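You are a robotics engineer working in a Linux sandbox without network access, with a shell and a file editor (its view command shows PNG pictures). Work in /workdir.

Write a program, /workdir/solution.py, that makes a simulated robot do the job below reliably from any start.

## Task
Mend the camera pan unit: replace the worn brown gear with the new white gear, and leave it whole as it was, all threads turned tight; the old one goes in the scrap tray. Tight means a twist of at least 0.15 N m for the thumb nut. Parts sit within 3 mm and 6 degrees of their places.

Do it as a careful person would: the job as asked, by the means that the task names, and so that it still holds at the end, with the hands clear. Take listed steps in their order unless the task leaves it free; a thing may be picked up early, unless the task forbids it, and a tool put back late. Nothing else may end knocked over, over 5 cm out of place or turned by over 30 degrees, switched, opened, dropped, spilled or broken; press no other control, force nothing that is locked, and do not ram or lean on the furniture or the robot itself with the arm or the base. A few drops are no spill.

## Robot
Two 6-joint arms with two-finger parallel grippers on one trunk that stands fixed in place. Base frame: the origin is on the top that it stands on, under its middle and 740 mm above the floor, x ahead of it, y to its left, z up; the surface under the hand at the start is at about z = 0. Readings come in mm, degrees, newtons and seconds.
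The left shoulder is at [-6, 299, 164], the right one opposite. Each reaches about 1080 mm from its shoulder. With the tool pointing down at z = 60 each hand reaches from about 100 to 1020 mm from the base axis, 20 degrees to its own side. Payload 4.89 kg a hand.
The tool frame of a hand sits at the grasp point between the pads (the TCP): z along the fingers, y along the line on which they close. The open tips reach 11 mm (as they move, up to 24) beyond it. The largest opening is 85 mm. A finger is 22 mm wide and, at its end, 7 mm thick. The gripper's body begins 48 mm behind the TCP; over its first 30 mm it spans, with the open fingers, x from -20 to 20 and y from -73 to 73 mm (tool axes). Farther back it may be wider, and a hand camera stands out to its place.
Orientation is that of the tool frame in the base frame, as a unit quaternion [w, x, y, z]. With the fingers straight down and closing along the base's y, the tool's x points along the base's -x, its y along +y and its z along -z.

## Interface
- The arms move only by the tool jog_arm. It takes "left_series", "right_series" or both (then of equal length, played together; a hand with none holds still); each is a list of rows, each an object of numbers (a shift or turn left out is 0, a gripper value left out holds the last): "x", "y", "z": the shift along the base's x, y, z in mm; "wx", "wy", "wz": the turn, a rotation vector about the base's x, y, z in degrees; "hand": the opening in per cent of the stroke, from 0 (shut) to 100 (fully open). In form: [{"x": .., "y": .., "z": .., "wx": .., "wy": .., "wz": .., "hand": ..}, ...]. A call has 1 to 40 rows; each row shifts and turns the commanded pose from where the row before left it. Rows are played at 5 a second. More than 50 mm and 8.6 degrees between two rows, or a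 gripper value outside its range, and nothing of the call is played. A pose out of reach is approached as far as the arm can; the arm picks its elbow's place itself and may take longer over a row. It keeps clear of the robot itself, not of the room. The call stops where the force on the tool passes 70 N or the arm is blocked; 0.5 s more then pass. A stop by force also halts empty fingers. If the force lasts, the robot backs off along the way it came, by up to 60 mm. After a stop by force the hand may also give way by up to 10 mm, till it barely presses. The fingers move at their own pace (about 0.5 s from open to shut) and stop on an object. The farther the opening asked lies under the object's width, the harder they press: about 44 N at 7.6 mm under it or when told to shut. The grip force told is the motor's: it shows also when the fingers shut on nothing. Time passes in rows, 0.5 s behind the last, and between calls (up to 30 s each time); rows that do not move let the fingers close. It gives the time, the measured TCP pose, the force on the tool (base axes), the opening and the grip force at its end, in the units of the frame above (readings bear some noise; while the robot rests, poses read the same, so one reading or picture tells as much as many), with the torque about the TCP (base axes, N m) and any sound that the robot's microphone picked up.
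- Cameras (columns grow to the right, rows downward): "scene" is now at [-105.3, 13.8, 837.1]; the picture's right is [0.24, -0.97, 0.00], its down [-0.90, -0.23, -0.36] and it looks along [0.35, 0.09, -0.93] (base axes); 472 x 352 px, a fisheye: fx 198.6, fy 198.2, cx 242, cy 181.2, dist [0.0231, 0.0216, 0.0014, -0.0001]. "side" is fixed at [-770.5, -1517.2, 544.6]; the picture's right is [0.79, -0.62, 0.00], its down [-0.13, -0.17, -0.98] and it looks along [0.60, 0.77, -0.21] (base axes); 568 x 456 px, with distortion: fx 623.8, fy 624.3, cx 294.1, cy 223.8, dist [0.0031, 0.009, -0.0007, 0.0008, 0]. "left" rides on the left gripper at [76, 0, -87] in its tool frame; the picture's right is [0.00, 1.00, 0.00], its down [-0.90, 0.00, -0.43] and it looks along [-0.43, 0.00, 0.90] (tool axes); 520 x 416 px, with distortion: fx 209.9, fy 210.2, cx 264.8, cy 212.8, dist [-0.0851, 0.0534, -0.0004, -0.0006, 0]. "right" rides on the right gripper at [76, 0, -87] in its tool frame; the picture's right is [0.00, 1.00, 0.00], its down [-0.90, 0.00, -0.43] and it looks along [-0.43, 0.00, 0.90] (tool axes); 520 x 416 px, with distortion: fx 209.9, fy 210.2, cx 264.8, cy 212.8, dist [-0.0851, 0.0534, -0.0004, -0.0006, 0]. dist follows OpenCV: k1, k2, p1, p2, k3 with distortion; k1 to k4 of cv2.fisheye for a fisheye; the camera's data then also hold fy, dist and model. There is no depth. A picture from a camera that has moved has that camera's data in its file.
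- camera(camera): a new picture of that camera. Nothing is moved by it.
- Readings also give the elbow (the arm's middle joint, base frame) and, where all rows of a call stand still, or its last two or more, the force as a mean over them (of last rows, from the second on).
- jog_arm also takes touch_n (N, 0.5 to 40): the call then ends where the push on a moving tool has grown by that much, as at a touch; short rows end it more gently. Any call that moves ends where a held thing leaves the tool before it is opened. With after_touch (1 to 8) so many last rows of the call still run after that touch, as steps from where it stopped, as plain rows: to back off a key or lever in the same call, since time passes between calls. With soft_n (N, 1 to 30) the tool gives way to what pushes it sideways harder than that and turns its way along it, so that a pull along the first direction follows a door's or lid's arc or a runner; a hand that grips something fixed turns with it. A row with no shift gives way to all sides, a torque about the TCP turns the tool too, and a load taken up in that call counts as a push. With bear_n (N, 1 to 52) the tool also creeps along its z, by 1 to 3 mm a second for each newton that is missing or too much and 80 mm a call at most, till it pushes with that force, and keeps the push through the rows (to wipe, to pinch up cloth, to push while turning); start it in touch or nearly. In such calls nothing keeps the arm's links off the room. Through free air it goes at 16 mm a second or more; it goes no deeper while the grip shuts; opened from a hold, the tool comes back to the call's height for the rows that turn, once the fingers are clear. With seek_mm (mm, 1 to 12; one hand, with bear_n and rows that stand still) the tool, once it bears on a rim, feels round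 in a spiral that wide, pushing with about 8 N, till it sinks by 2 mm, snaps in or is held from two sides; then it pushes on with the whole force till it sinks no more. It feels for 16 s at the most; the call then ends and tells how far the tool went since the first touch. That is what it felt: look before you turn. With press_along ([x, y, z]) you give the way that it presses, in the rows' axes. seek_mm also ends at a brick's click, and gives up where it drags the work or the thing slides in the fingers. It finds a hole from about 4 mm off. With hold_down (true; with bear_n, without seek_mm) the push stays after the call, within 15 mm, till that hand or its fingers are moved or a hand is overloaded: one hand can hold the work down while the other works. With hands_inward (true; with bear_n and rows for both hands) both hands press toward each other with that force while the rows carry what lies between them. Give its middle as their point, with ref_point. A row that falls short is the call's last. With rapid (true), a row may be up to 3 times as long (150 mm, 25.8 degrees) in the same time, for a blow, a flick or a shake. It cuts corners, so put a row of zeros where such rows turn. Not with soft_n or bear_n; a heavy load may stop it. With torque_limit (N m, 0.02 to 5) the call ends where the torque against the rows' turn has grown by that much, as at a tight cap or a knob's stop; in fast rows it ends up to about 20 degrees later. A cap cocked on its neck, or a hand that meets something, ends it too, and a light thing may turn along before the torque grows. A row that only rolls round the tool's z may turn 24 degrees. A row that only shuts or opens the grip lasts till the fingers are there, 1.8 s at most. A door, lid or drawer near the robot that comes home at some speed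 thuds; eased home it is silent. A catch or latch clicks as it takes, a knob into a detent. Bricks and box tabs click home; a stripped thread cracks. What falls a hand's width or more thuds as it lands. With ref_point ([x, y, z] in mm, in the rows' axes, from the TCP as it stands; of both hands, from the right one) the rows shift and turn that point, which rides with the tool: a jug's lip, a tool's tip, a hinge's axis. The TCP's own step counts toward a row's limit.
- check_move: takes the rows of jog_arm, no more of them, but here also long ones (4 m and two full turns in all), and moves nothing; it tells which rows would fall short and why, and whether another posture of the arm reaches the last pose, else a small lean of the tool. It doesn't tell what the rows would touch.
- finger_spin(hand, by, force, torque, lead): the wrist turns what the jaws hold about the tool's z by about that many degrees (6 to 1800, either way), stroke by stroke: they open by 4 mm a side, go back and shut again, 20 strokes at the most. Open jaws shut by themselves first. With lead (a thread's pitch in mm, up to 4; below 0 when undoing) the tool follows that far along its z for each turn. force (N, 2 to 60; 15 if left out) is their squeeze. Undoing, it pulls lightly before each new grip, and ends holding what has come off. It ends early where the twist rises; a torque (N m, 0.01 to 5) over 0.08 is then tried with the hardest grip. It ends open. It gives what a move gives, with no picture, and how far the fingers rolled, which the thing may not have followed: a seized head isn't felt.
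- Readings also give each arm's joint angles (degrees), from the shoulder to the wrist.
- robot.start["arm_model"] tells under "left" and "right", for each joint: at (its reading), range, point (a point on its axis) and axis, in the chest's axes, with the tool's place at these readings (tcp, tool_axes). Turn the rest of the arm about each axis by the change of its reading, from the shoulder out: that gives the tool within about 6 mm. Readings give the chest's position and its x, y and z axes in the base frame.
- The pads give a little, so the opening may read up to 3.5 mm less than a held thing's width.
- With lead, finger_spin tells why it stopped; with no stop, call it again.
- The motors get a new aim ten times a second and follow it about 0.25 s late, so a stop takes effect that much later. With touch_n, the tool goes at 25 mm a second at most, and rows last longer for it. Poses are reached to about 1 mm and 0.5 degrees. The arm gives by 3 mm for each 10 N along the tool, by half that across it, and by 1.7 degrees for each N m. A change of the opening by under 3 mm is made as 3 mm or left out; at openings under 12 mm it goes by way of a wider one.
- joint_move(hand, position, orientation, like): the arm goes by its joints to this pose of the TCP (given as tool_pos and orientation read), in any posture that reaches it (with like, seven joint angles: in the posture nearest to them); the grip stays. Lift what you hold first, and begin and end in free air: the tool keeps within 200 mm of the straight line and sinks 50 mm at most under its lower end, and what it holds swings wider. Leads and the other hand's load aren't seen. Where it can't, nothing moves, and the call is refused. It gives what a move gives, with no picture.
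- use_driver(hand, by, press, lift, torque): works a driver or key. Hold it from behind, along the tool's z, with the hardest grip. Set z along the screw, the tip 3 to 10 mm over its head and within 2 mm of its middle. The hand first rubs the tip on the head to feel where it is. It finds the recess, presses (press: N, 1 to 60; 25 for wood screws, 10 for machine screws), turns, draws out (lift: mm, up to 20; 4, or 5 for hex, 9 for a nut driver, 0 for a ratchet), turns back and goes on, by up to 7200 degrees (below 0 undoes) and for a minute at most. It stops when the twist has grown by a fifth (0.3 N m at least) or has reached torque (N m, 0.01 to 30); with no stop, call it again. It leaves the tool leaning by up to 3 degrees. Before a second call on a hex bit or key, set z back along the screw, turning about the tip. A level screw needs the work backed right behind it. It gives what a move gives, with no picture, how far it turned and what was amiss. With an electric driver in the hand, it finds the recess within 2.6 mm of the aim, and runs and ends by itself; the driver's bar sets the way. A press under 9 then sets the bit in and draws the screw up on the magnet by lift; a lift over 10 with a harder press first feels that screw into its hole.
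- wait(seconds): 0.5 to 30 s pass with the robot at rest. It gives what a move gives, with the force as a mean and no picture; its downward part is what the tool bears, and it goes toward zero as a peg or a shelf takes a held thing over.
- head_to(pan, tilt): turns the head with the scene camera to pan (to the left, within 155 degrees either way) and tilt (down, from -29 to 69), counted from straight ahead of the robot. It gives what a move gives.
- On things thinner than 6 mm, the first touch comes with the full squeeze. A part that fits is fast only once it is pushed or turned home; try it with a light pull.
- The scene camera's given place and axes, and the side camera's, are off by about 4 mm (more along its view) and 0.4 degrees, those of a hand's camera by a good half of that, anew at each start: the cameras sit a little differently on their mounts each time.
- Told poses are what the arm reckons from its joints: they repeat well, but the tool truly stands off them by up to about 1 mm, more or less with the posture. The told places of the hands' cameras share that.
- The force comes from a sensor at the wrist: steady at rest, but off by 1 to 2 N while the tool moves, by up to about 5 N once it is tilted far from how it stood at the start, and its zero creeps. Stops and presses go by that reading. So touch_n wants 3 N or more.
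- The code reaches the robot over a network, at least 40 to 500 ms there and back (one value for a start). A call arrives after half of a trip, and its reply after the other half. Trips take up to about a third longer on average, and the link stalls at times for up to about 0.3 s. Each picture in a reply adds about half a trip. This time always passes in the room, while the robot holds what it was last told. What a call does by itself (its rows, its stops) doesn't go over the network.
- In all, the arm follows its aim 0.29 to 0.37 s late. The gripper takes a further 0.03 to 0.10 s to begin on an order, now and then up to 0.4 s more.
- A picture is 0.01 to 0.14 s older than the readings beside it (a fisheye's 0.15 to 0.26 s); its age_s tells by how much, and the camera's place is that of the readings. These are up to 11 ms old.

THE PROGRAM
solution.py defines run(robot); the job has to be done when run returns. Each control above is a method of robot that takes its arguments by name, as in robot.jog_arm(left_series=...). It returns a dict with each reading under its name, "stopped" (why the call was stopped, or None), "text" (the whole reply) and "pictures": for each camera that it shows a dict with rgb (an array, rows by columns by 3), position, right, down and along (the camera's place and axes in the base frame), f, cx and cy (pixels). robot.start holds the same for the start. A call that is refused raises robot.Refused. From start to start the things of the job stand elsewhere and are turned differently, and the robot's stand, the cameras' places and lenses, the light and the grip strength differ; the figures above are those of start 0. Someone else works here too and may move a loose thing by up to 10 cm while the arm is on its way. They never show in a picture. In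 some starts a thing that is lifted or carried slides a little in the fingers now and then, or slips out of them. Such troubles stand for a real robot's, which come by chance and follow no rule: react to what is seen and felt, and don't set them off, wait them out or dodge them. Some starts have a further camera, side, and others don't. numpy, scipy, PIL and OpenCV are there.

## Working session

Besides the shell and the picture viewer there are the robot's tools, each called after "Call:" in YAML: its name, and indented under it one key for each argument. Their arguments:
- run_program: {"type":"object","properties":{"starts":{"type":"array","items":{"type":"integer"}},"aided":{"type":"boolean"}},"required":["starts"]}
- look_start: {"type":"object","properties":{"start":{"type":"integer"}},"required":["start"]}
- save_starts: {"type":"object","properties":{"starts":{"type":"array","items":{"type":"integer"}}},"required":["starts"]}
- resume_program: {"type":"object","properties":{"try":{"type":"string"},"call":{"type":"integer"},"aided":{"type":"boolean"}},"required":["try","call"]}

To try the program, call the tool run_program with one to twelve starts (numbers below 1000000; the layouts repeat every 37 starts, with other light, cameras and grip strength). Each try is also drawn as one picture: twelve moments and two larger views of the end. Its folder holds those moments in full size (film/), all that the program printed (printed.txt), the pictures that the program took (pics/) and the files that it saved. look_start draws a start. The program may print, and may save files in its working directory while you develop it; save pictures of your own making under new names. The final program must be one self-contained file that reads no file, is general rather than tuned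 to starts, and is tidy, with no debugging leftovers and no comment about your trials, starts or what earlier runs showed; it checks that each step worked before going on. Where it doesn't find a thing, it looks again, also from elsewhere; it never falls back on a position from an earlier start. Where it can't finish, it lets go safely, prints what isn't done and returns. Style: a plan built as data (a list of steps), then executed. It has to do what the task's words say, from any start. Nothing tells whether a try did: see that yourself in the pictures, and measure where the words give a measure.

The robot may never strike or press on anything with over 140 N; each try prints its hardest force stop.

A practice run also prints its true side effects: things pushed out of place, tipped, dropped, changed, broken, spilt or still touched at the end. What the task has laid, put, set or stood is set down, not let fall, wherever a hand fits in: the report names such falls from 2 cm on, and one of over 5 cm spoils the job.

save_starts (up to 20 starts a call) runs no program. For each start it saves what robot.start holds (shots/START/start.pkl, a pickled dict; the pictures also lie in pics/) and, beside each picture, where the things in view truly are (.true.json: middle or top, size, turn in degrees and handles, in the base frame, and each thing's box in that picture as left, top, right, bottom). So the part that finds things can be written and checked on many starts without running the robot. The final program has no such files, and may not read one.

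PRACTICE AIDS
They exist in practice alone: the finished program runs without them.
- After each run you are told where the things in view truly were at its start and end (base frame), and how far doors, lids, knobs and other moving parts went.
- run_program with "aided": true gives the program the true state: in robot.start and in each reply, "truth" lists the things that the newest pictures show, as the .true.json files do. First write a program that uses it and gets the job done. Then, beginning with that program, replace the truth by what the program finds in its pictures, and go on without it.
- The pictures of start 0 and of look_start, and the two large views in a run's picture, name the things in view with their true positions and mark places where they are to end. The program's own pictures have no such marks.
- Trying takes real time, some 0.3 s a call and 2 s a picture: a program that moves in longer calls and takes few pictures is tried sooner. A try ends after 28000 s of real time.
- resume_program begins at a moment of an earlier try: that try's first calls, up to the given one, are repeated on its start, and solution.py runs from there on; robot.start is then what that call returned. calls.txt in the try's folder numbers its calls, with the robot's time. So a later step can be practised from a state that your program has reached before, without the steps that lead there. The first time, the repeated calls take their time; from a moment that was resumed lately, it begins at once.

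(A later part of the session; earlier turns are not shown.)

```bash
cd /workdir && cat src/a_head.py src/b_arm.py
```

```text
"""Mend the camera pan unit: swap the worn brown gear for the new white one.

Lengths are in mm and angles in degrees, in the robot's base frame. The unit's own frame has
u along its row of axles (from the motor towards the output shaft) and v to the left of that.
"""
import collections
import contextlib
import functools
import itertools
from dataclasses import dataclass, replace

import cv2
import numpy as np
from scipy import ndimage
from scipy.optimize import differential_evolution, least_squares
from scipy.spatial.transform import Rotation


class Trouble(Exception):
    """A step did not work out."""


class OutOfReach(Trouble):
    """This arm has no free pose for what was asked of it."""


def wrap(angle):
    return (angle + 180.0) % 360.0 - 180.0


def along(angle):
    return np.stack([np.cos(np.radians(angle)), np.sin(np.radians(angle))], -1)


def turned(points, angle):
    """Plane points turned about the origin."""
    points = np.asarray(points, float)
    return points[..., :1] * along(angle) + points[..., 1:2] * along(angle + 90.0)


def stance(yaw, lean, spin=0.0):
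    """The axes of a thing that is turned to `yaw`, leans that way, and is then spun about its own z."""
    return Rotation.from_euler("zyz", [spin, lean, yaw], degrees=True).as_matrix()


def unit(vectors):
    return vectors / np.maximum(np.linalg.norm(vectors, axis=-1, keepdims=True), 1e-9)


def at_height(xy, z):
    xy = np.asarray(xy, float)[..., :2]
    return np.concatenate([xy, np.broadcast_to(z, xy.shape[:-1])[..., None]], -1)


def places(spots, yaws):
    """Every spot (x, y, z) with every yaw, as rows."""
    return np.array([[*spot, yaw] for spot in spots for yaw in yaws], float)


# ------------------------------------------------------------------------------------------ arms

def tool_axes(yaw, lean):
    """Fingers down, closing across `yaw`. The wrist leans towards `yaw`; the camera is on the other side."""
    return stance(yaw, lean) @ np.diag([-1.0, 1.0, -1.0])


class Arm:
    """One arm. Its fingers point down unless a lean is given, so that a pose is a point and a yaw."""

    WRIST_OFFSET = 134.0
    TWIST_LIMIT = 168.0
    STROKE = 85.0

    def __init__(self, robot, side):
        self.robot, self.side = robot, side
        self.sign = 1.0 if side == "left" else -1.0
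        self.base = np.array(robot.start["arm_model"][side]["point"][0][:2])
        self.elbow_room = np.inf
        self.aim, self.aim_axes = np.zeros(3), np.eye(3)
        self.read(robot.start, trust=1.0)

    def read(self, reply, trust):
        w, x, y, z = reply[self.side + "_orientation"]
        self.pos = np.array(reply[self.side + "_tool_pos"], float)
        self.axes = Rotation.from_quat([x, y, z, w]).as_matrix()
        self.force = np.array(reply[self.side + "_wrist_force"], float)
        self.width = reply[self.side + "_grip_width"]
        self.stopped, self.text = reply["stopped"], reply["text"]
        self.rebase(trust)

    def rebase(self, trust):
        """Draw the reckoned commanded pose, from which all rows count, towards the measured one."""
        drift = Rotation.from_matrix(self.axes @ self.aim_axes.T).as_rotvec()
        self.aim = self.aim + trust * (self.pos - self.aim)
        self.aim_axes = Rotation.from_rotvec(trust * drift).as_matrix() @ self.aim_axes

    @property
    def yaw(self):
        return np.degrees(np.arctan2(-self.axes[1, 0], -self.axes[0, 0]))

    @property
    def lean(self):
        return np.degrees(np.arcsin(self.aim_axes[2, 0]))

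    def radius(self, point):
        return np.linalg.norm(np.asarray(point)[..., :2] - self.base, axis=-1)

    def spans(self, point, margin=0.0):
        """Whether the arm can work there. The nearer to its base, the farther the elbow stands out behind."""
        radius = self.radius(point)
        elbow = self.base[1] - 1.11 * (505.0 - radius) * along(self.heading(point))[..., 1]
        return ((radius > 245.0 + margin) & (radius < 885.0 - margin) & (np.asarray(point)[..., 0] > -40.0)
                & (self.sign * elbow < self.elbow_room - margin))

    def heading(self, point):
        """The way the arm points when the tool is at `point`."""
        dx, dy = np.moveaxis(np.asarray(point)[..., :2] - self.base, -1, 0)
        aside = np.arcsin(self.WRIST_OFFSET / np.maximum(np.hypot(dx, dy), self.WRIST_OFFSET))
        return np.degrees(np.arctan2(dy, dx) + self.sign * aside)

    def twist(self, point, yaw):
        return wrap(yaw - self.heading(point))

    def rows_to(self, point, yaw, lean, step):
        """Rows along a straight line, with the wrist turning the way round that it is free to."""
        twists = self.twist(self.aim, self.yaw), self.twist(point, yaw)
        for count in itertools.count(1):
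            path = np.linspace(self.aim, point, count + 1)
            yaws = np.unwrap(self.heading(path), period=360) + np.linspace(*twists, count + 1)
            leans = np.linspace(self.lean, lean, count + 1)
            if np.linalg.norm(path[1] - path[0]) <= step and np.hypot(np.diff(yaws), np.diff(leans)).max() <= 7.5:
                break
        axes = [self.aim_axes, *map(tool_axes, yaws[1:], leans[1:])]
        return [np.r_[path[i + 1] - path[i], Rotation.from_matrix(axes[i + 1] @ axes[i].T).as_rotvec(degrees=True)]
                for i in range(count)]

    def series(self, rows, opening=None):
        extra = {} if opening is None else {"hand": 100.0 * opening / self.STROKE}
        return {self.side + "_series": [dict(zip(("x", "y", "z", "wx", "wy", "wz"), map(float, row)), **extra)
                                        for row in rows]}

    def play(self, rows, opening=None, **options):
        """Play rows of six numbers; tells whether they ran to their end."""
        for first in range(0, len(rows), 40):
            batch = rows[first:first + 40]
            reply = self.robot.jog_arm(**self.series(batch, opening), **options)
            for row in batch:
                self.aim = self.aim + row[:3]
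                self.aim_axes = Rotation.from_rotvec(row[3:], degrees=True).as_matrix() @ self.aim_axes
            upset = reply["stopped"] or "bear_n" in options or "out of reach" in reply["text"]
            self.read(reply, trust=1.0 if upset else 0.2)
            if self.stopped:
                return False
        return True

    def move(self, point, yaw, opening=None, lean=0.0, step=45.0, within=2.0, **options):
        """Go to a pose and correct what is left of the way; tells whether the tool got there."""
        for _ in range(4):
            if not self.play(self.rows_to(np.asarray(point, float), yaw, lean, step), opening, **options):
                return False
            left = max(np.linalg.norm(self.pos - point), 1.5 * abs(wrap(self.yaw - yaw)))
            if left < within:
                break
            self.rebase(0.6)
        return left < 3.0

    def lift_to(self, z, **options):
        """Go straight up or down; tells whether nothing stopped it."""
        step = options.pop("step", 45.0)
        count = max(int(np.ceil(abs(z - self.aim[2]) / step)), 1)
        return self.play([np.array([0, 0, (z - self.aim[2]) / count, 0, 0, 0])] * count, **options)

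    def set_opening(self, opening):
        self.play([np.zeros(6)], opening)

    def press(self, force, rows=2, **options):
        self.play([np.zeros(6)] * rows, bear_n=force, **options)

    def spin(self, **options):
        self.read(self.robot.finger_spin(hand=self.side, **options), trust=1.0)

    def reaches(self, point, yaw, lean, height):
        """Whether the tool can come down to a pose from a height, by the robot's own reckoning."""
        above = at_height(point, max(point[2], height))
        turn = (wrap(self.heading(point) - self.heading(self.aim))
                + self.twist(point, yaw) - self.twist(self.aim, self.yaw))
        rows = [np.r_[above - self.aim, 0, 0, turn], np.r_[0, 0, 0, lean * along(yaw + 90), 0],
                np.r_[point - above, 0, 0, 0]]
        return "fall short" not in self.robot.check_move(**self.series(rows))["text"]

    def rest(self, twist=0.0):
        """Fold up over the arm's own base, out of the way of the other arm and of the head camera."""
        heading = -60.0 * self.sign
        point = at_height(self.base + turned([240.0, -self.sign * self.WRIST_OFFSET], heading), 680.0)
        return self.move(point, heading + twist)
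```

```bash
cd /workdir && cat src/c_view.py
```

```text
# -------------------------------------------------------------------------------------- pictures

@dataclass(frozen=True)
class Pose:
    """Where the middle of a thing's foot is, how it is turned, and how far it is tilted towards `yaw`."""
    x: float
    y: float
    yaw: float = 0.0
    z: float = 0.0
    tilt: float = 0.0
    spin: float = 0.0

    @property
    def xy(self):
        return np.array([self.x, self.y])

    def place(self, points):
        return np.asarray(points, float) @ stance(self.yaw, self.tilt, self.spin).T + [self.x, self.y, self.z]

    def local(self, points):
        return turned(np.asarray(points, float)[..., :2] - self.xy, -self.yaw)


# Colours as log(red / green) and log(blue / green), counted from the colour of the mat.
PALETTE = [("mat", 0.0, 0.0), ("mat", -0.3, -0.3), ("grey", 0.72, 0.25), ("blue", -0.4, 1.05), ("red", 2.1, -0.25),
           ("brown", 1.0, -0.25), ("brown", 1.3, -0.8), ("brown", 1.7, -1.15), ("brown", 1.1, -2.0)]


class View:
    """A picture with its camera: `axes` has the picture's right, down and line of sight as rows."""

    def __init__(self, picture):
        self.lens = picture
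        brightness = max(picture["rgb"].mean(), 1.0)
        self.usable = brightness > 12.0
        self.rgb = picture["rgb"].astype(np.float32) * np.float32(max(45.0 / brightness, 1.0))
        self.position = np.array(picture["position"], float)
        self.axes = np.array([picture["right"], picture["down"], picture["along"]], float)
        self.zoom = np.ones(3)
        self.hidden = False

    def colours(self):
        """An image for each named colour: one where the picture has it."""
        red, green, blue = np.moveaxis(np.log(cv2.GaussianBlur(self.rgb, (0, 0), 0.8) + 10), -1, 0)
        tone = np.stack([red - green, blue - green, green], -1)
        greenish = (tone[..., 0] < -0.25) & (np.abs(tone[..., 1] + 0.45) < 0.42) & (green > 3.4)
        if greenish.sum() < 500:
            raise Trouble("the mat is not in the picture")
        mat = np.median(tone[greenish], axis=0)
        hue, light = (tone[..., :2] - mat[:2]) * 0.72 / (0.05 - mat[0]), green - mat[2]
        nearest = np.argmin([np.linalg.norm(hue - shade, axis=-1) for _, *shade in PALETTE], axis=0)
        names = np.array([name for name, *_ in PALETTE])
        masks = {name: (names == name)[nearest] for name in names}
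        masks["light"] = masks["grey"] & (light > -0.3)
        masks["dark"] = (masks["grey"] | masks["brown"]) & (light < -0.3)
        return {name: np.where(self.hidden, np.nan, mask).astype(np.float32) for name, mask in masks.items()}

    def rays(self, points):
        return (points - self.position) @ self.axes.T * self.zoom

    def on_plane(self, rays, z):
        way = rays / self.zoom @ self.axes
        return self.position + way * ((z - self.position[2]) / way[..., 2])[..., None]

    def pixels(self, points):
        lens, k = self.lens, self.lens["dist"]
        ray = self.rays(points)
        x, y = np.moveaxis(ray[..., :2] / np.maximum(ray[..., 2:], 1e-3), -1, 0)
        r2 = np.minimum(x * x + y * y, 1e4)
        if lens["model"] == "fisheye":
            angle = np.arctan(np.sqrt(r2))
            gain = angle * np.polyval([*k[::-1], 1.0], angle ** 2) / np.maximum(np.sqrt(r2), 1e-9)
            x, y = x * gain, y * gain
        else:
            gain = 1 + r2 * (k[0] + r2 * (k[1] + r2 * k[4]))
            x, y = (x * gain + 2 * k[2] * x * y + k[3] * (r2 + 2 * x * x),
                    y * gain + 2 * k[3] * x * y + k[2] * (r2 + 2 * y * y))
        return np.stack([lens["f"] * x + lens["cx"], lens["fy"] * y + lens["cy"]], -1)

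    def sample(self, points, image=None):
        """What the picture (or an image laid over it) shows at these points; NaN outside it."""
        image = self.rgb if image is None else image
        pixels = np.clip(self.pixels(points), -9, 9999).astype(np.float32).reshape(len(points), -1, 2)
        values = cv2.remap(image, pixels, None, cv2.INTER_LINEAR, borderValue=(np.nan,) * 4)
        return values.reshape(points.shape[:-1] + image.shape[2:])

    def shows(self, colours, points):
        """How far the picture has one of these colours at each point; NaN where it does not show the point."""
        return self.sample(points, sum(self.colours[colour] for colour in colours.split()))


class HandView(View):
    """A hand camera's picture, placed from the tool's pose and the camera's mount, with the fingers left out.

    A mount is seven numbers: how the camera is shifted and turned from where it is meant to sit
    on the tool, and by how many per cent its focal length differs.
    """

    SEAT = np.array([76.0, 0.0, -87.0])
    SEAT_AXES = Rotation.from_euler("y", -25.5, degrees=True).apply([[0, 1, 0], [-1, 0, 0], [0, 0, 1]])
    MOUNT_SPREAD = np.array([1.8, 1.8, 2.4, 0.25, 0.25, 0.25, 0.5])

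    def __init__(self, picture, tool_pos, mount):
        super().__init__(picture)
        self.tool_pos, self.told_axes = tool_pos, self.axes
        self.remount(mount)
        rows, columns = np.indices(self.rgb.shape[:2])
        self.hidden = rows - picture["cy"] > 10 + 0.9 * np.maximum(np.abs(columns - picture["cx"]) - 115, 0)

    def remount(self, mount):
        self.position = self.tool_pos + self.told_axes.T @ self.SEAT_AXES @ (self.SEAT + mount[:3])
        self.axes = Rotation.from_rotvec(mount[3:6], degrees=True).as_matrix() @ self.told_axes
        self.zoom = np.array([1 + mount[6] / 100, 1 + mount[6] / 100, 1.0])


# An outline is an array of short edge pieces in a thing's own frame: x, y, z, outward nx, ny.

def rectangle(length, width, z, corner=3.0, centre=(0.0, 0.0), pitch=4.0):
    pieces = []
    for side, (half, depth) in enumerate([(width / 2, length / 2), (length / 2, width / 2)] * 2):
        span = half - corner - pitch / 2
        for t in np.linspace(-span, span, max(2, round(2 * span / pitch) + 1)):
            pieces.append([*(turned([depth, t], 90 * side) + centre), z, *along(90 * side)])
    return np.array(pieces)


def circle(diameter, z, centre=(0.0, 0.0), count=24):
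    outward = along(np.arange(count) * 360.0 / count)
    return np.c_[outward * diameter / 2 + centre, np.full(count, z), outward]


def find_edges(view, thing, pose, reach, step=0.2):
    """Where a thing's hue gives way to that of the ground: the pieces that have such an edge, and its rays.

    Only hue counts, so that neither the sheen on a dark thing nor the shadow beside a bright one is
    an edge. Where the camera sees a wall, its foot is taken.
    """
    outline = thing.outline.copy()
    outline[((pose.local(view.position) - outline[:, :2]) * outline[:, 3:]).sum(1) > 0, 2] = 0.0
    points, outward = pose.place(outline[:, :3]), at_height(turned(outline[:, 3:], pose.yaw), 0.0)
    pixel = (view.position[2] - points[:, 2].mean()) / view.lens["f"]
    margin = int(3.5 * pixel / step)
    offsets = step * np.arange(-int(reach / step) - margin, int(reach / step) + margin + 1)
    if not thing.dark:
        offsets = -offsets
    sideways = np.cross([0.0, 0.0, 1.0], outward)
    grid = (points[:, None, None] + offsets[:, None, None] * outward[:, None, None]
            + np.linspace(-2.5, 2.5, 7)[:, None] * sideways[:, None, None])
    profile = np.nan_to_num(view.sample(grid).mean(2))
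    dim, bright = (unit(np.median(unit(half), axis=(0, 1))) for half in np.array_split(profile, 2, axis=1))
    level = profile @ unit(bright - dim * (dim @ bright))
    slope = ndimage.gaussian_filter1d(level, 1.4 * pixel / step, axis=1, order=1)
    rows, peak = np.arange(len(level)), margin + slope[:, margin:-margin].argmax(1)
    before, top, after = (slope[rows, peak + i] for i in (-1, 0, 1))
    low, high = level[rows, peak - margin], level[rows, peak + margin]
    found = profile.any(2).all(1) & (top > np.maximum(before, after)) & (high > 2 + 1.5 * np.maximum(low, 0))
    fraction = 0.5 * (before - after) / np.minimum(before - 2 * top + after, -1e-9)
    shift = offsets[peak] + (offsets[1] - offsets[0]) * fraction
    return outline[found], view.rays(points + shift[:, None] * outward)[found]


def misfit(view, pieces, rays, pose):
    """How far outside its piece of the outline each found edge lies."""
    seen = pose.local(view.on_plane(rays, pieces[:, 2] + pose.z))
    return ((seen - pieces[:, :2]) * pieces[:, 3:]).sum(1)


def fit_outline(view, thing, pose, reach=4.0):
    """Refine a pose on a picture's edges; also gives the share of the outline that was confirmed."""
    guess = np.array([pose.x, pose.y, pose.yaw, 0.0])
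    for reach in (reach, 2.5, 2.0):
        pieces, rays = find_edges(view, thing, Pose(*guess[:3], pose.z), reach)
        start = guess.copy()

        def errors(p):
            held = (p - [*start[:3], 0.0]) * [0.02, 0.02, 0.02 if thing.period else 100.0, 0.5]
            return np.r_[misfit(view, pieces, rays, Pose(*p[:3], pose.z)) - p[3], held]

        solution = least_squares(errors, guess, loss="cauchy", f_scale=reach / 6)
        guess = solution.x
    return Pose(*guess[:3], pose.z), (np.abs(solution.fun[:-4]) < 0.7).sum() / len(thing.outline)


def fit_mount(views, thing, pose):
    """The camera mount that makes pictures from several sides agree on a thing's outline, and its pose."""
    poses = [fit_outline(view, thing, pose, 6.0)[0] for view in views]
    guess = np.r_[np.zeros(7), pose.x, pose.y, pose.yaw, 0.0]
    for reach in (2.5, 2.0):
        edges = [find_edges(view, thing, seen, reach) for view, seen in zip(views, poses)]

        def errors(p):
            for view in views:
                view.remount(p[:7])
            misfits = [misfit(view, *found, Pose(*p[7:10])) - p[10] for view, found in zip(views, edges)]
            return np.concatenate([0.5 * p[:7] / HandView.MOUNT_SPREAD, [0.3 * p[10]], *misfits])

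        for loss in ("soft_l1", "cauchy"):
            guess = least_squares(errors, guess, loss=loss, f_scale=0.3).x
        typical_error = np.median(np.abs(errors(guess)))
        poses = [Pose(*guess[7:10])] * len(views)
    if typical_error > 0.5:
        raise Trouble("the pictures of the unit do not agree with each other")
    return guess[:7], poses[0]
```

```bash
cd /workdir && cat src/d_find.py
```

```text
# ------------------------------------------------------------------------- the things of the job

@dataclass(frozen=True)
class Box:
    """A rectangle in a thing's own frame, or the band of width `band` around it."""
    length: float
    width: float
    u: float = 0.0
    v: float = 0.0
    band: float = 0.0

    @property
    def reach(self):
        return np.hypot(abs(self.u) + self.length / 2, abs(self.v) + self.width / 2) + self.band

    @property
    def discs(self):
        """A row of (u, v, radius) that covers it."""
        ends = (self.length - self.width / 2) / 2
        return [(self.u + u, self.v, 0.6 * self.width) for u in np.linspace(-ends, ends, 2 + int(ends / 13))]

    def distance(self, points):
        beyond = np.abs(points - [self.u, self.v]) - [self.length / 2, self.width / 2]
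        return np.linalg.norm(np.maximum(beyond, 0), axis=-1)

    def covers(self, points):
        distance = self.distance(points)
        return (distance > 0) & (distance <= self.band) if self.band else distance == 0


@dataclass(frozen=True)
class Disc:
    """A disc in a thing's own frame, or the band of width `band` around it."""
    diameter: float
    u: float = 0.0
    v: float = 0.0
    band: float = 0.0

    @property
    def width(self):
        return self.diameter

    @property
    def reach(self):
        return np.hypot(self.u, self.v) + self.diameter / 2 + self.band

    @property
    def discs(self):
        return [(self.u, self.v, self.diameter / 2)]

    def distance(self, points):
        return np.maximum(np.linalg.norm(points - [self.u, self.v], axis=-1) - self.diameter / 2, 0)

    covers = Box.covers


@dataclass(frozen=True, eq=False)
class Thing:
    """The room that a thing takes up and how it looks, in its own frame."""
    name: str
    blocks: list            # (area, top)
    pattern: list           # (colours, height, area, weight): how it is told from other things
    period: float           # the turn after which it looks the same again; 0 if it is round
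    outline: object         # its sharp edges, by which it is measured

    @property
    def height(self):
        return max(top for _, top in self.blocks)

    @property
    def footprint(self):
        return self.blocks[0][0]

    @property
    def colours(self):
        return self.pattern[0][0]

    @property
    def hue(self):
        return self.colours.split()[0].replace("light", "grey")

    @property
    def dark(self):
        return self is UNIT


@dataclass(frozen=True, eq=False)
class Part(Thing):
    """A part of the unit, which sits on a pin: an axle, a stud or the output shaft."""
    u: float                # where its pin stands along the unit
    pin: float              # height of the pin's tip
    rest: float             # height of its foot when it lies loosely on the pin
    seat: float             # height of its foot when it is home
    grip: float             # height of the TCP above its foot
    width: float            # what the fingers read when they hold it
    opening: float          # the opening with which they come and go
    turns: tuple            # yaws of the hand against the unit at which there is room for the fingers
    body: list              # its convex pieces, the main one first
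    lies: list              # the ways in which it can come to rest: (least tilt, greatest tilt, spin)
    trim: str = ""          # colours of its further pieces, if they differ from those of the main one
    fit: str = "loose"      # or "thread" or "snap"

    @property
    def middle(self):
        return np.array([self.footprint.u, self.footprint.v, self.body[0][:, 2].mean()])


def prism(bottom, top, width, length=0.0, corner=3.0):
    """Points on the lower and on the upper rim of a cylinder, or of a block with rounded corners."""
    outward = along(np.arange(7.5, 360, 15))
    rim = outward * width / 2
    if length:
        rim = corner * outward + np.sign(outward) * [length / 2 - corner, width / 2 - corner]
    return np.vstack([at_height(rim, bottom), at_height(rim, top)])


GROUND = "mat blue red"     # the colours of the mat and of the trays


def tray(name, colour):
    rims = [Box(140, 4, v=v) for v in (-58, 58)] + [Box(4, 120, u=u) for u in (-68, 68)]
    pattern = [(colour, 12, Box(140, 120), 1.0), (colour, 12, Box(146, 126, band=16), -0.7),
               ("mat", 0, Box(156, 136, band=20), 0.3)]
    return Thing(name, [(rim, 18) for rim in rims], pattern, 180, None)


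def round_part(name, colours, *cylinders, **placing):
    diameter, _, face = cylinders[0]
    around = Disc(diameter + 5, band=6)
    pattern = [(colours, face, Disc(diameter - 3), 1.0), (colours, face, around, -1.0), (GROUND, face, around, 0.5)]
    blocks = [(Disc(size), top) for size, _, top in cylinders]
    return Part(name, blocks, pattern, 0, circle(diameter + 1, face), lies=[(0, 0, 0), (180, 180, 0), (40, 150, 0)],
                body=[prism(bottom, top, size) for size, bottom, top in cylinders], **placing)


def gear(name, colours, diameter, u, seat, height=22, grip=31.5, width=12):
    return round_part(name, colours, (diameter, 0, 5), (width, 0, height), u=u, pin=83, rest=seat, seat=seat,
                      grip=grip, width=width, opening=30, turns=ACROSS)


def nut(name, u):
    return round_part(name, "grey", (22, 7, 18), (14, 0, 7), u=u, pin=96, rest=89.5, seat=83,
                      grip=27.6, width=21.8, opening=34, turns=tuple(range(0, 360, 30)), fit="thread")


def housing_outline():
    """The housing's top edges, less those that the plate or the study camera's lens may hide."""
    pieces = rectangle(188, 78, 44, corner=1, pitch=3)
    u, v = pieces[:, :2].T
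    return pieces[(np.abs(v) > 27) & ~((u > 20) & (u < 75) & (v < 0))]


ACROSS = (0, 20, -20, 40, -40, 180, 160, -160, 140, -140)
LEAFLET_LEAN = 0.49
TRAY_FLOOR = 4.0
HOUSING_TOP = 44.0
MAT_LENGTH = 1230.0

UNIT = Thing("pan unit", [(Box(190, 80), 44), *[(Disc(14, u), 96) for u in (-78, 78)],
                          *[(Disc(6, u), 83) for u in (-27, 2, 33)]],
             [("mat", 44, Box(190, 80), -1.0), ("mat", 30, Box(200, 90, band=15), 1.0),
              ("dark", 44, Box(186, 10, v=33), 0.5), ("dark", 44, Box(186, 10, v=-33), 0.5)],
             360, housing_outline())
WHOLE_UNIT = UNIT.pattern + [("light", 84, Box(180, 36), 1.0), ("light", 144, Box(40, 30, u=33), 0.3)]
SPARES_TRAY, SCRAP_TRAY = tray("spares tray", "blue"), tray("scrap tray", "red")
LEAFLET = Thing("leaflet", [(Box(440, 220 - LEAFLET_LEAN * z, v=98 + LEAFLET_LEAN * z / 2), z + 15)
                            for z in range(0, 256, 15)],
                [("mat", 0, Box(420, 90, v=50), -1.0), ("mat", 0, Box(420, 30, v=-20), 1.0),
                 ("light", 0, Box(420, 24, v=16), 0.5), ("light", 180, Box(420, 24, v=180 * LEAFLET_LEAN), 0.5),
                 ("mat", 0, Box(24, 60, u=228, v=30), 0.3), ("mat", 0, Box(24, 60, u=-228, v=30), 0.3)],
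                360, None)
ROBOT = Thing("robot", [(Box(150, 60, u=-5), 100), (Disc(116), 55), (Disc(44, u=-20), 900),
                        (Disc(160, u=60, v=420), 190), (Disc(160, u=60, v=-420), 190)], [], 360, None)
WALL = Thing("wall", [(Box(1000, 4000, u=500), 2000)], [], 360, None)

WORN_GEAR = gear("worn brown gear", "brown", 40, u=-27, seat=46)
NEW_GEAR = gear("new white gear", "light", 40, u=-27, seat=46)
BLUE_GEAR = gear("blue gear", "blue", 44, u=2, seat=54)
BRASS_GEAR = gear("brass output gear", "brown", 48, u=33, seat=62, height=50, grip=45, width=14)
SPACER = round_part("spacer", "brown red", (13, 0, 9), u=-27, pin=83, rest=68, seat=68, grip=25.5, width=13,
                    opening=28, turns=ACROSS)
NUTS = MOTOR_NUT, OUTPUT_NUT = nut("thumb nut at the motor end", -78), nut("thumb nut at the output end", 78)
NUT_BORE = [("dark", 18, Disc(5), 1.0), ("dark", 18, Disc(9, band=5), -1.0)]
PLATE = Part("bearing plate", [(Box(184, 40), 6)],
             [("light", 6, Box(180, 36), 1.0), ("light", 6, Box(188, 44, band=8), -0.7),
              (GROUND, 6, Box(188, 44, band=8), 0.5),
              ("light", 6, Disc(9, u=33), -0.2), ("light", 6, Disc(9, u=-33, v=8), 0.2)],
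             360, rectangle(184, 40, 6, corner=2, pitch=3),
             u=0, pin=112, rest=78, seat=78, grip=10, width=40, opening=55, turns=(0, 180),
             body=[prism(0, 6, 40, 184)], lies=[(0, 0, 0), (1, 30, 0)])
LENS = prism(-29, -15, 19)[:, [0, 2, 1]] + [0, 0, 28]
STUDY_CAMERA = Part("study camera", [(Box(44, 44, v=-7), 43)],
                    [("light", 43, Box(42, 30), 1.0), ("light", 43, Box(48, 36, band=6), -0.7),
                     ("dark", 32, Box(16, 8, v=-23), 0.4)],
                    360, rectangle(43, 31, 42, corner=5, pitch=3),
                    u=33, pin=112, rest=111, seat=101, grip=38, width=44, opening=64, turns=(90, -90),
                    body=[prism(12, 43, 31, 44), prism(0, 12, 19), LENS], trim="dark", fit="snap",
                    lies=[(0, 0, 0), (180, 180, 0), *[(35, 100, spin) for spin in range(0, 360, 90)]])


# -------------------------------------------------------------------------------- finding things

class Chart:
    """A square grid on the bench, on which pictures are laid out as seen from above."""

    def __init__(self, centre, half, pitch):
        self.pitch = pitch
        steps = pitch * np.arange(-np.ceil(half / pitch), np.ceil(half / pitch) + 1)
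        self.points = np.stack(np.meshgrid(steps + centre[0], steps + centre[1], indexing="ij"), -1)

    def layer(self, views, colours, z):
        """How much of these colours the views show at height z; for the mat, whether any view does."""
        seen = np.array([view.shows(colours, at_height(self.points, z)) for view in views])
        if colours == "mat":
            return np.nan_to_num(seen).max(0)
        return np.nansum(seen, 0) / np.maximum(np.isfinite(seen).sum(0), 1)

    def value(self, layer, points):
        cells = (np.asarray(points)[..., :2] - self.points[0, 0]) / self.pitch
        return ndimage.map_coordinates(layer, np.moveaxis(cells, -1, 0), order=1)

    def within(self, radius, pose, tried):
        """The points within a radius of a pose, less those close to poses that have been tried."""
        distances = np.array([np.linalg.norm(self.points - place.xy, axis=-1) for place in (pose, *tried)])
        return (distances[0] < radius) & (distances[1:] > 20).all(0)

    def match(self, views, pattern, yaws, floor=0.0, allowed=1.0):
        """The pose at which a pattern fits best, and its score, which is one for a perfect fit."""
        layers = [self.layer(views, colours, floor + z).astype(np.float32) for colours, z, _, _ in pattern]
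        stencil = Chart((0, 0), max(area.reach for _, _, area, _ in pattern), self.pitch).points
        best = None, -np.inf
        for yaw in yaws:
            score = 0.0
            for layer, (_, _, area, weight) in zip(layers, pattern):
                kernel = area.covers(turned(stencil, -yaw)).astype(np.float32)
                score += weight * cv2.filter2D(layer, -1, kernel / kernel.sum(), borderType=cv2.BORDER_CONSTANT)
            score = cv2.GaussianBlur(score, (0, 0), 0.7) * allowed / sum(max(weight, 0) for *_, weight in pattern)
            if score.max() > best[1]:
                best = Pose(*self.points[np.unravel_index(score.argmax(), score.shape)], yaw, floor), score.max()
        return best


def colour_share(view, colours, area, z, pose):
    """How much of an area, at height z of a thing at this pose, shows these colours."""
    points = Chart((0, 0), area.reach, 1.0).points
    return np.nan_to_num(view.shows(colours, pose.place(at_height(points[area.covers(points)], z)))).mean()


def fit_body(views, part, near, allowed, last):
    """The pose, upright or tumbled, in which a part explains the patches of its colours; None if in none.

    Its lower walls take on the colour of the ground, so that it seems to float a little, and so does
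    the top face of a nut where it mirrors the ground.
    """
    size, level = part.footprint.width, near.z + part.height / 2
    chart = Chart(near.xy, 30 + size / 2 + part.footprint.reach, size / 36)
    main, trim = (np.array([view.shows(colours, at_height(chart.points, level)) for view in views])
                  * allowed(chart.points) for colours in (part.colours, part.trim or part.colours))
    likely = np.uint8((main > 0.5) + 2 * (trim > 0.5))      # one bit for the main piece, one for the others
    possible = likely | np.uint8(3 * ((trim > 0.5) | np.isnan(trim)))

    def posed(tilt, spin, yaw, x, y, bottom):
        points = Pose(0, 0, yaw, 0, tilt, spin).place(part.body).reshape(-1, 3)
        return Pose(*([x, y] - points.mean(0)[:2]), yaw, bottom - points[:, 2].min(), tilt, spin)

    def shadows(p):
        """The part as each view would show it, with its colour bled outwards by the last parameter."""
        pieces, axis = posed(*p[:-1]).place(part.body), stance(p[2], p[0])[:, 2]
        middles = pieces.mean(1)
        pieces += p[-1] * unit(pieces - middles[:, None])
        for view in views:
            cells = (view.on_plane(view.rays(pieces), level)[..., :2] - chart.points[0, 0]) / chart.pitch
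            corners = np.int32(16 * cells[..., ::-1])
            shadow = np.zeros(chart.points.shape[:2], np.uint8)
            for i in np.argsort(-np.linalg.norm(middles - view.position, axis=1)):
                cv2.fillConvexPoly(shadow, cv2.convexHull(corners[i]), 2 if i else 1, shift=4)
            sight = unit(middles[0] - view.position)
            if part in NUTS and sight @ axis < 0 and sight[2] - 2 * (sight @ axis) * axis[2] < -0.1:
                cv2.fillConvexPoly(shadow, cv2.convexHull(np.split(corners[0], 2)[1]), 0, shift=4)
            yield shadow

    def misses(p):
        """Less for a better fit. The two level poses get a bonus, as they have fewer ways to adapt.

        The study camera's lens looks much like its socket, so there the pose nearer to the last one gets it.
        """
        drawn = np.array(list(shadows(p)))
        count = np.count_nonzero(drawn) - np.count_nonzero(drawn & likely) - np.count_nonzero(drawn & possible)
        if part is STUDY_CAMERA:
            return count * (1 + 0.04 * np.sum(stance(p[2], p[0], p[1]) * stance(last.yaw, last.tilt, last.spin)))
        return count * {0: 1.055, 180: 1.08}.get(p[0], 1.0)

    def propped(tilt):
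        return near.z > 30 or part is PLATE and tilt > 0

    sectors = [(yaw, yaw + 70) for yaw in range(0, 360, 60)]
    ways = [[(least, most), (spin, spin), yaws, *(near.xy[:, None] + [-0.4 * size, 0.4 * size]),
             (near.z + 2, near.z + (45 if propped(least) else 7)), (-1, 2)]
            for least, most, spin in part.lies for yaws in (sectors if part.period or least < most else [(0, 0)])]
    fits = [differential_evolution(misses, way, popsize=8, maxiter=40, polish=False, seed=0) for way in ways]
    best = min(fits, key=lambda fit: fit.fun).x
    drawn = np.array(list(shadows(best)))
    around = ndimage.binary_dilation(drawn, iterations=10, axes=(1, 2)) & (drawn == 0)
    if np.count_nonzero(drawn & likely) < 0.6 * np.count_nonzero(drawn) or (main[around] > 0.5).mean() > 0.3:
        return None
    tilt, spin, yaw, x, y, bottom, _ = best
    if part is SPACER and tilt > 90:
        tilt, yaw = 180 - tilt, yaw + 180
    return posed(tilt, spin, yaw, x, y, max(bottom - 3, near.z) if propped(tilt) else near.z)


class Bench:
    """What is known of where things are."""

    def __init__(self):
        self.poses = {ROBOT: Pose(0.0, 0.0)}
        self.seated = {STUDY_CAMERA, MOTOR_NUT, OUTPUT_NUT, PLATE, SPACER, BRASS_GEAR, BLUE_GEAR, WORN_GEAR}
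        self.strays, self.fallen_on_pin = set(), set()
        self.chart = Chart((120, 0), 640, 5)
        self.bare, self.ground, self.middle = None, None, 0.0

    def survey(self, views):
        """Find the large things and the mat: its middle, how bare each spot is, and where a stray part can lie."""
        strip = Chart((250, 0), 800, 5)
        share = strip.layer(views, "mat", 0.0)[np.abs(strip.points[:, 0, 0] - 250) < 60].mean(0)
        beyond = np.abs(strip.points[0, :, 1]) - MAT_LENGTH / 2
        self.middle = strip.points[0, np.convolve(share, -np.sign(beyond) * (np.abs(beyond) < 50), "same").argmax(), 1]
        mat = ndimage.median_filter(self.chart.layer(views, "mat", 0.0), 3) > 0.5
        self.bare = ndimage.distance_transform_edt(mat) * self.chart.pitch
        amid_mat = np.minimum(ndimage.uniform_filter(mat.astype(float), 45) / 0.5, 1.0)
        for thing, pattern, step, allowed in [(UNIT, WHOLE_UNIT, 6, amid_mat), (LEAFLET, LEAFLET.pattern, 4, 1.0),
                                              (SPARES_TRAY, SPARES_TRAY.pattern, 10, 1.0),
                                              (SCRAP_TRAY, SCRAP_TRAY.pattern, 10, 1.0)]:
            self.poses[thing], score = self.chart.match(views, pattern, np.arange(0, thing.period, step), 0.0, allowed)
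            if score < 0.5:
                raise Trouble(f"the {thing.name} is not to be seen")
        self.poses[NEW_GEAR] = replace(self.poses[SPARES_TRAY], z=TRAY_FLOOR)
        side = np.sign(self.poses[LEAFLET].x)
        edge = np.percentile((side * self.chart.points[..., 0] * mat).max(0), 75)
        self.poses[WALL] = Pose(side * edge, 0.0, 90 - 90 * side)
        near = [area.distance(self.poses[thing].local(self.chart.points)) < 60
                for thing in (UNIT, SPARES_TRAY, SCRAP_TRAY) for area, _ in thing.blocks]
        self.ground = 1.0 * ((mat | np.any(near, 0)) & (self.chart.points[..., 0] > 40))

    def seat(self, part):
        housing = self.poses[UNIT]
        return Pose(*(housing.xy + part.u * along(housing.yaw)), housing.yaw, part.seat)

    def place_of(self, thing):
        return self.seat(thing) if thing in self.seated else self.poses[thing]

    def lose(self, part, pose):
        """Note where a part left the fingers; near its pin it may well have landed on that."""
        self.poses[part] = pose
        self.seated.discard(part)
        self.strays.add(part)
        if np.linalg.norm(pose.xy - self.seat(part).xy) < 80:
            self.fallen_on_pin.add(part)

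    def room(self, discs, ignore=()):
        """The gap that upright discs (x, y, radius, bottom) leave to everything: the least in each row."""
        gap = np.full(discs.shape[:-2], np.inf)
        for thing in (self.poses.keys() | self.seated) - set(ignore):
            pose = self.place_of(thing)
            points = pose.local(discs)
            for area, top in thing.blocks:
                gaps = np.maximum(area.distance(points) - discs[..., 2], discs[..., 3] - pose.z - top)
                gap = np.minimum(gap, gaps.min(-1))
        return gap

    def gap(self, points, radius=0.0, bottom=0.0, ignore=()):
        """The gap that one upright disc leaves at each of these points."""
        points = points[..., None, :2]
        return self.room(np.concatenate([points, np.full_like(points, [radius, bottom])], -1), ignore)

    def vacant(self, points, thing, z=0.0):
        """Where a part could lie at about this height without being taken for something else."""
        free = np.ones(points.shape[:-1], bool)
        for other in (self.poses.keys() | self.seated) - {thing, SPARES_TRAY, SCRAP_TRAY}:
            pose = self.place_of(other)
            if isinstance(thing, Part) and (other.hue == thing.hue if isinstance(other, Part) else z < 30):
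                for area, top in other.blocks:
                    free &= (area.distance(pose.local(points)) > 0) | (pose.z + top < z)
        return free

    def recognise(self, view, thing, pose, radius, tried=()):
        """Where a picture shows a thing standing, within a radius of a pose; None if nowhere."""
        reach = max(area.reach for _, _, area, _ in thing.pattern)
        turns = [0] if radius < 30 else np.arange(-90, 91, 4) if thing is UNIT else np.arange(0, thing.period, 5)
        chart = Chart(pose.xy, radius + reach, 1.0 if reach < 40 else 2.5)
        allowed = chart.within(radius, pose, tried) & self.vacant(chart.points, thing)
        seen, score = chart.match([view], thing.pattern, pose.yaw + np.array(turns), pose.z, allowed)
        return seen if score > (0.6 if radius >= 30 else 0.8 if isinstance(thing, Part) else 0.7) else None

    def glimpse(self, view, part, pose, radius, tried=()):
        """Where a picture shows a patch that may be a part, however it lies: on the ground or on the housing."""
        size, level = part.footprint.width, max(part.middle[2], 8.0)
        chart = Chart(pose.xy, radius + size / 2 + part.footprint.reach, size / 12)
        core, around, yaws = Disc(0.8 * size), Disc(1.5 * size + 4, band=6), [0.0]
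        if part is PLATE:
            core, around, yaws = Box(180, 36), Box(204, 52, band=10), range(0, 180, 5)
        pattern = [(part.colours, level, core, 1.0), (part.colours, level, around, -1.0)]
        floors = {0.0: self.chart.value(self.ground, chart.points) > 0}
        if part not in NUTS:
            floors[HOUSING_TOP] = UNIT.footprint.distance(self.poses[UNIT].local(chart.points)) < 5
        seen, score = max((chart.match([view], pattern, yaws, z, floor & chart.within(radius, pose, tried)
                                       & self.vacant(chart.points, part, z)) for z, floor in floors.items()),
                          key=lambda match: match[1])
        return seen if score > 0.4 else None
```

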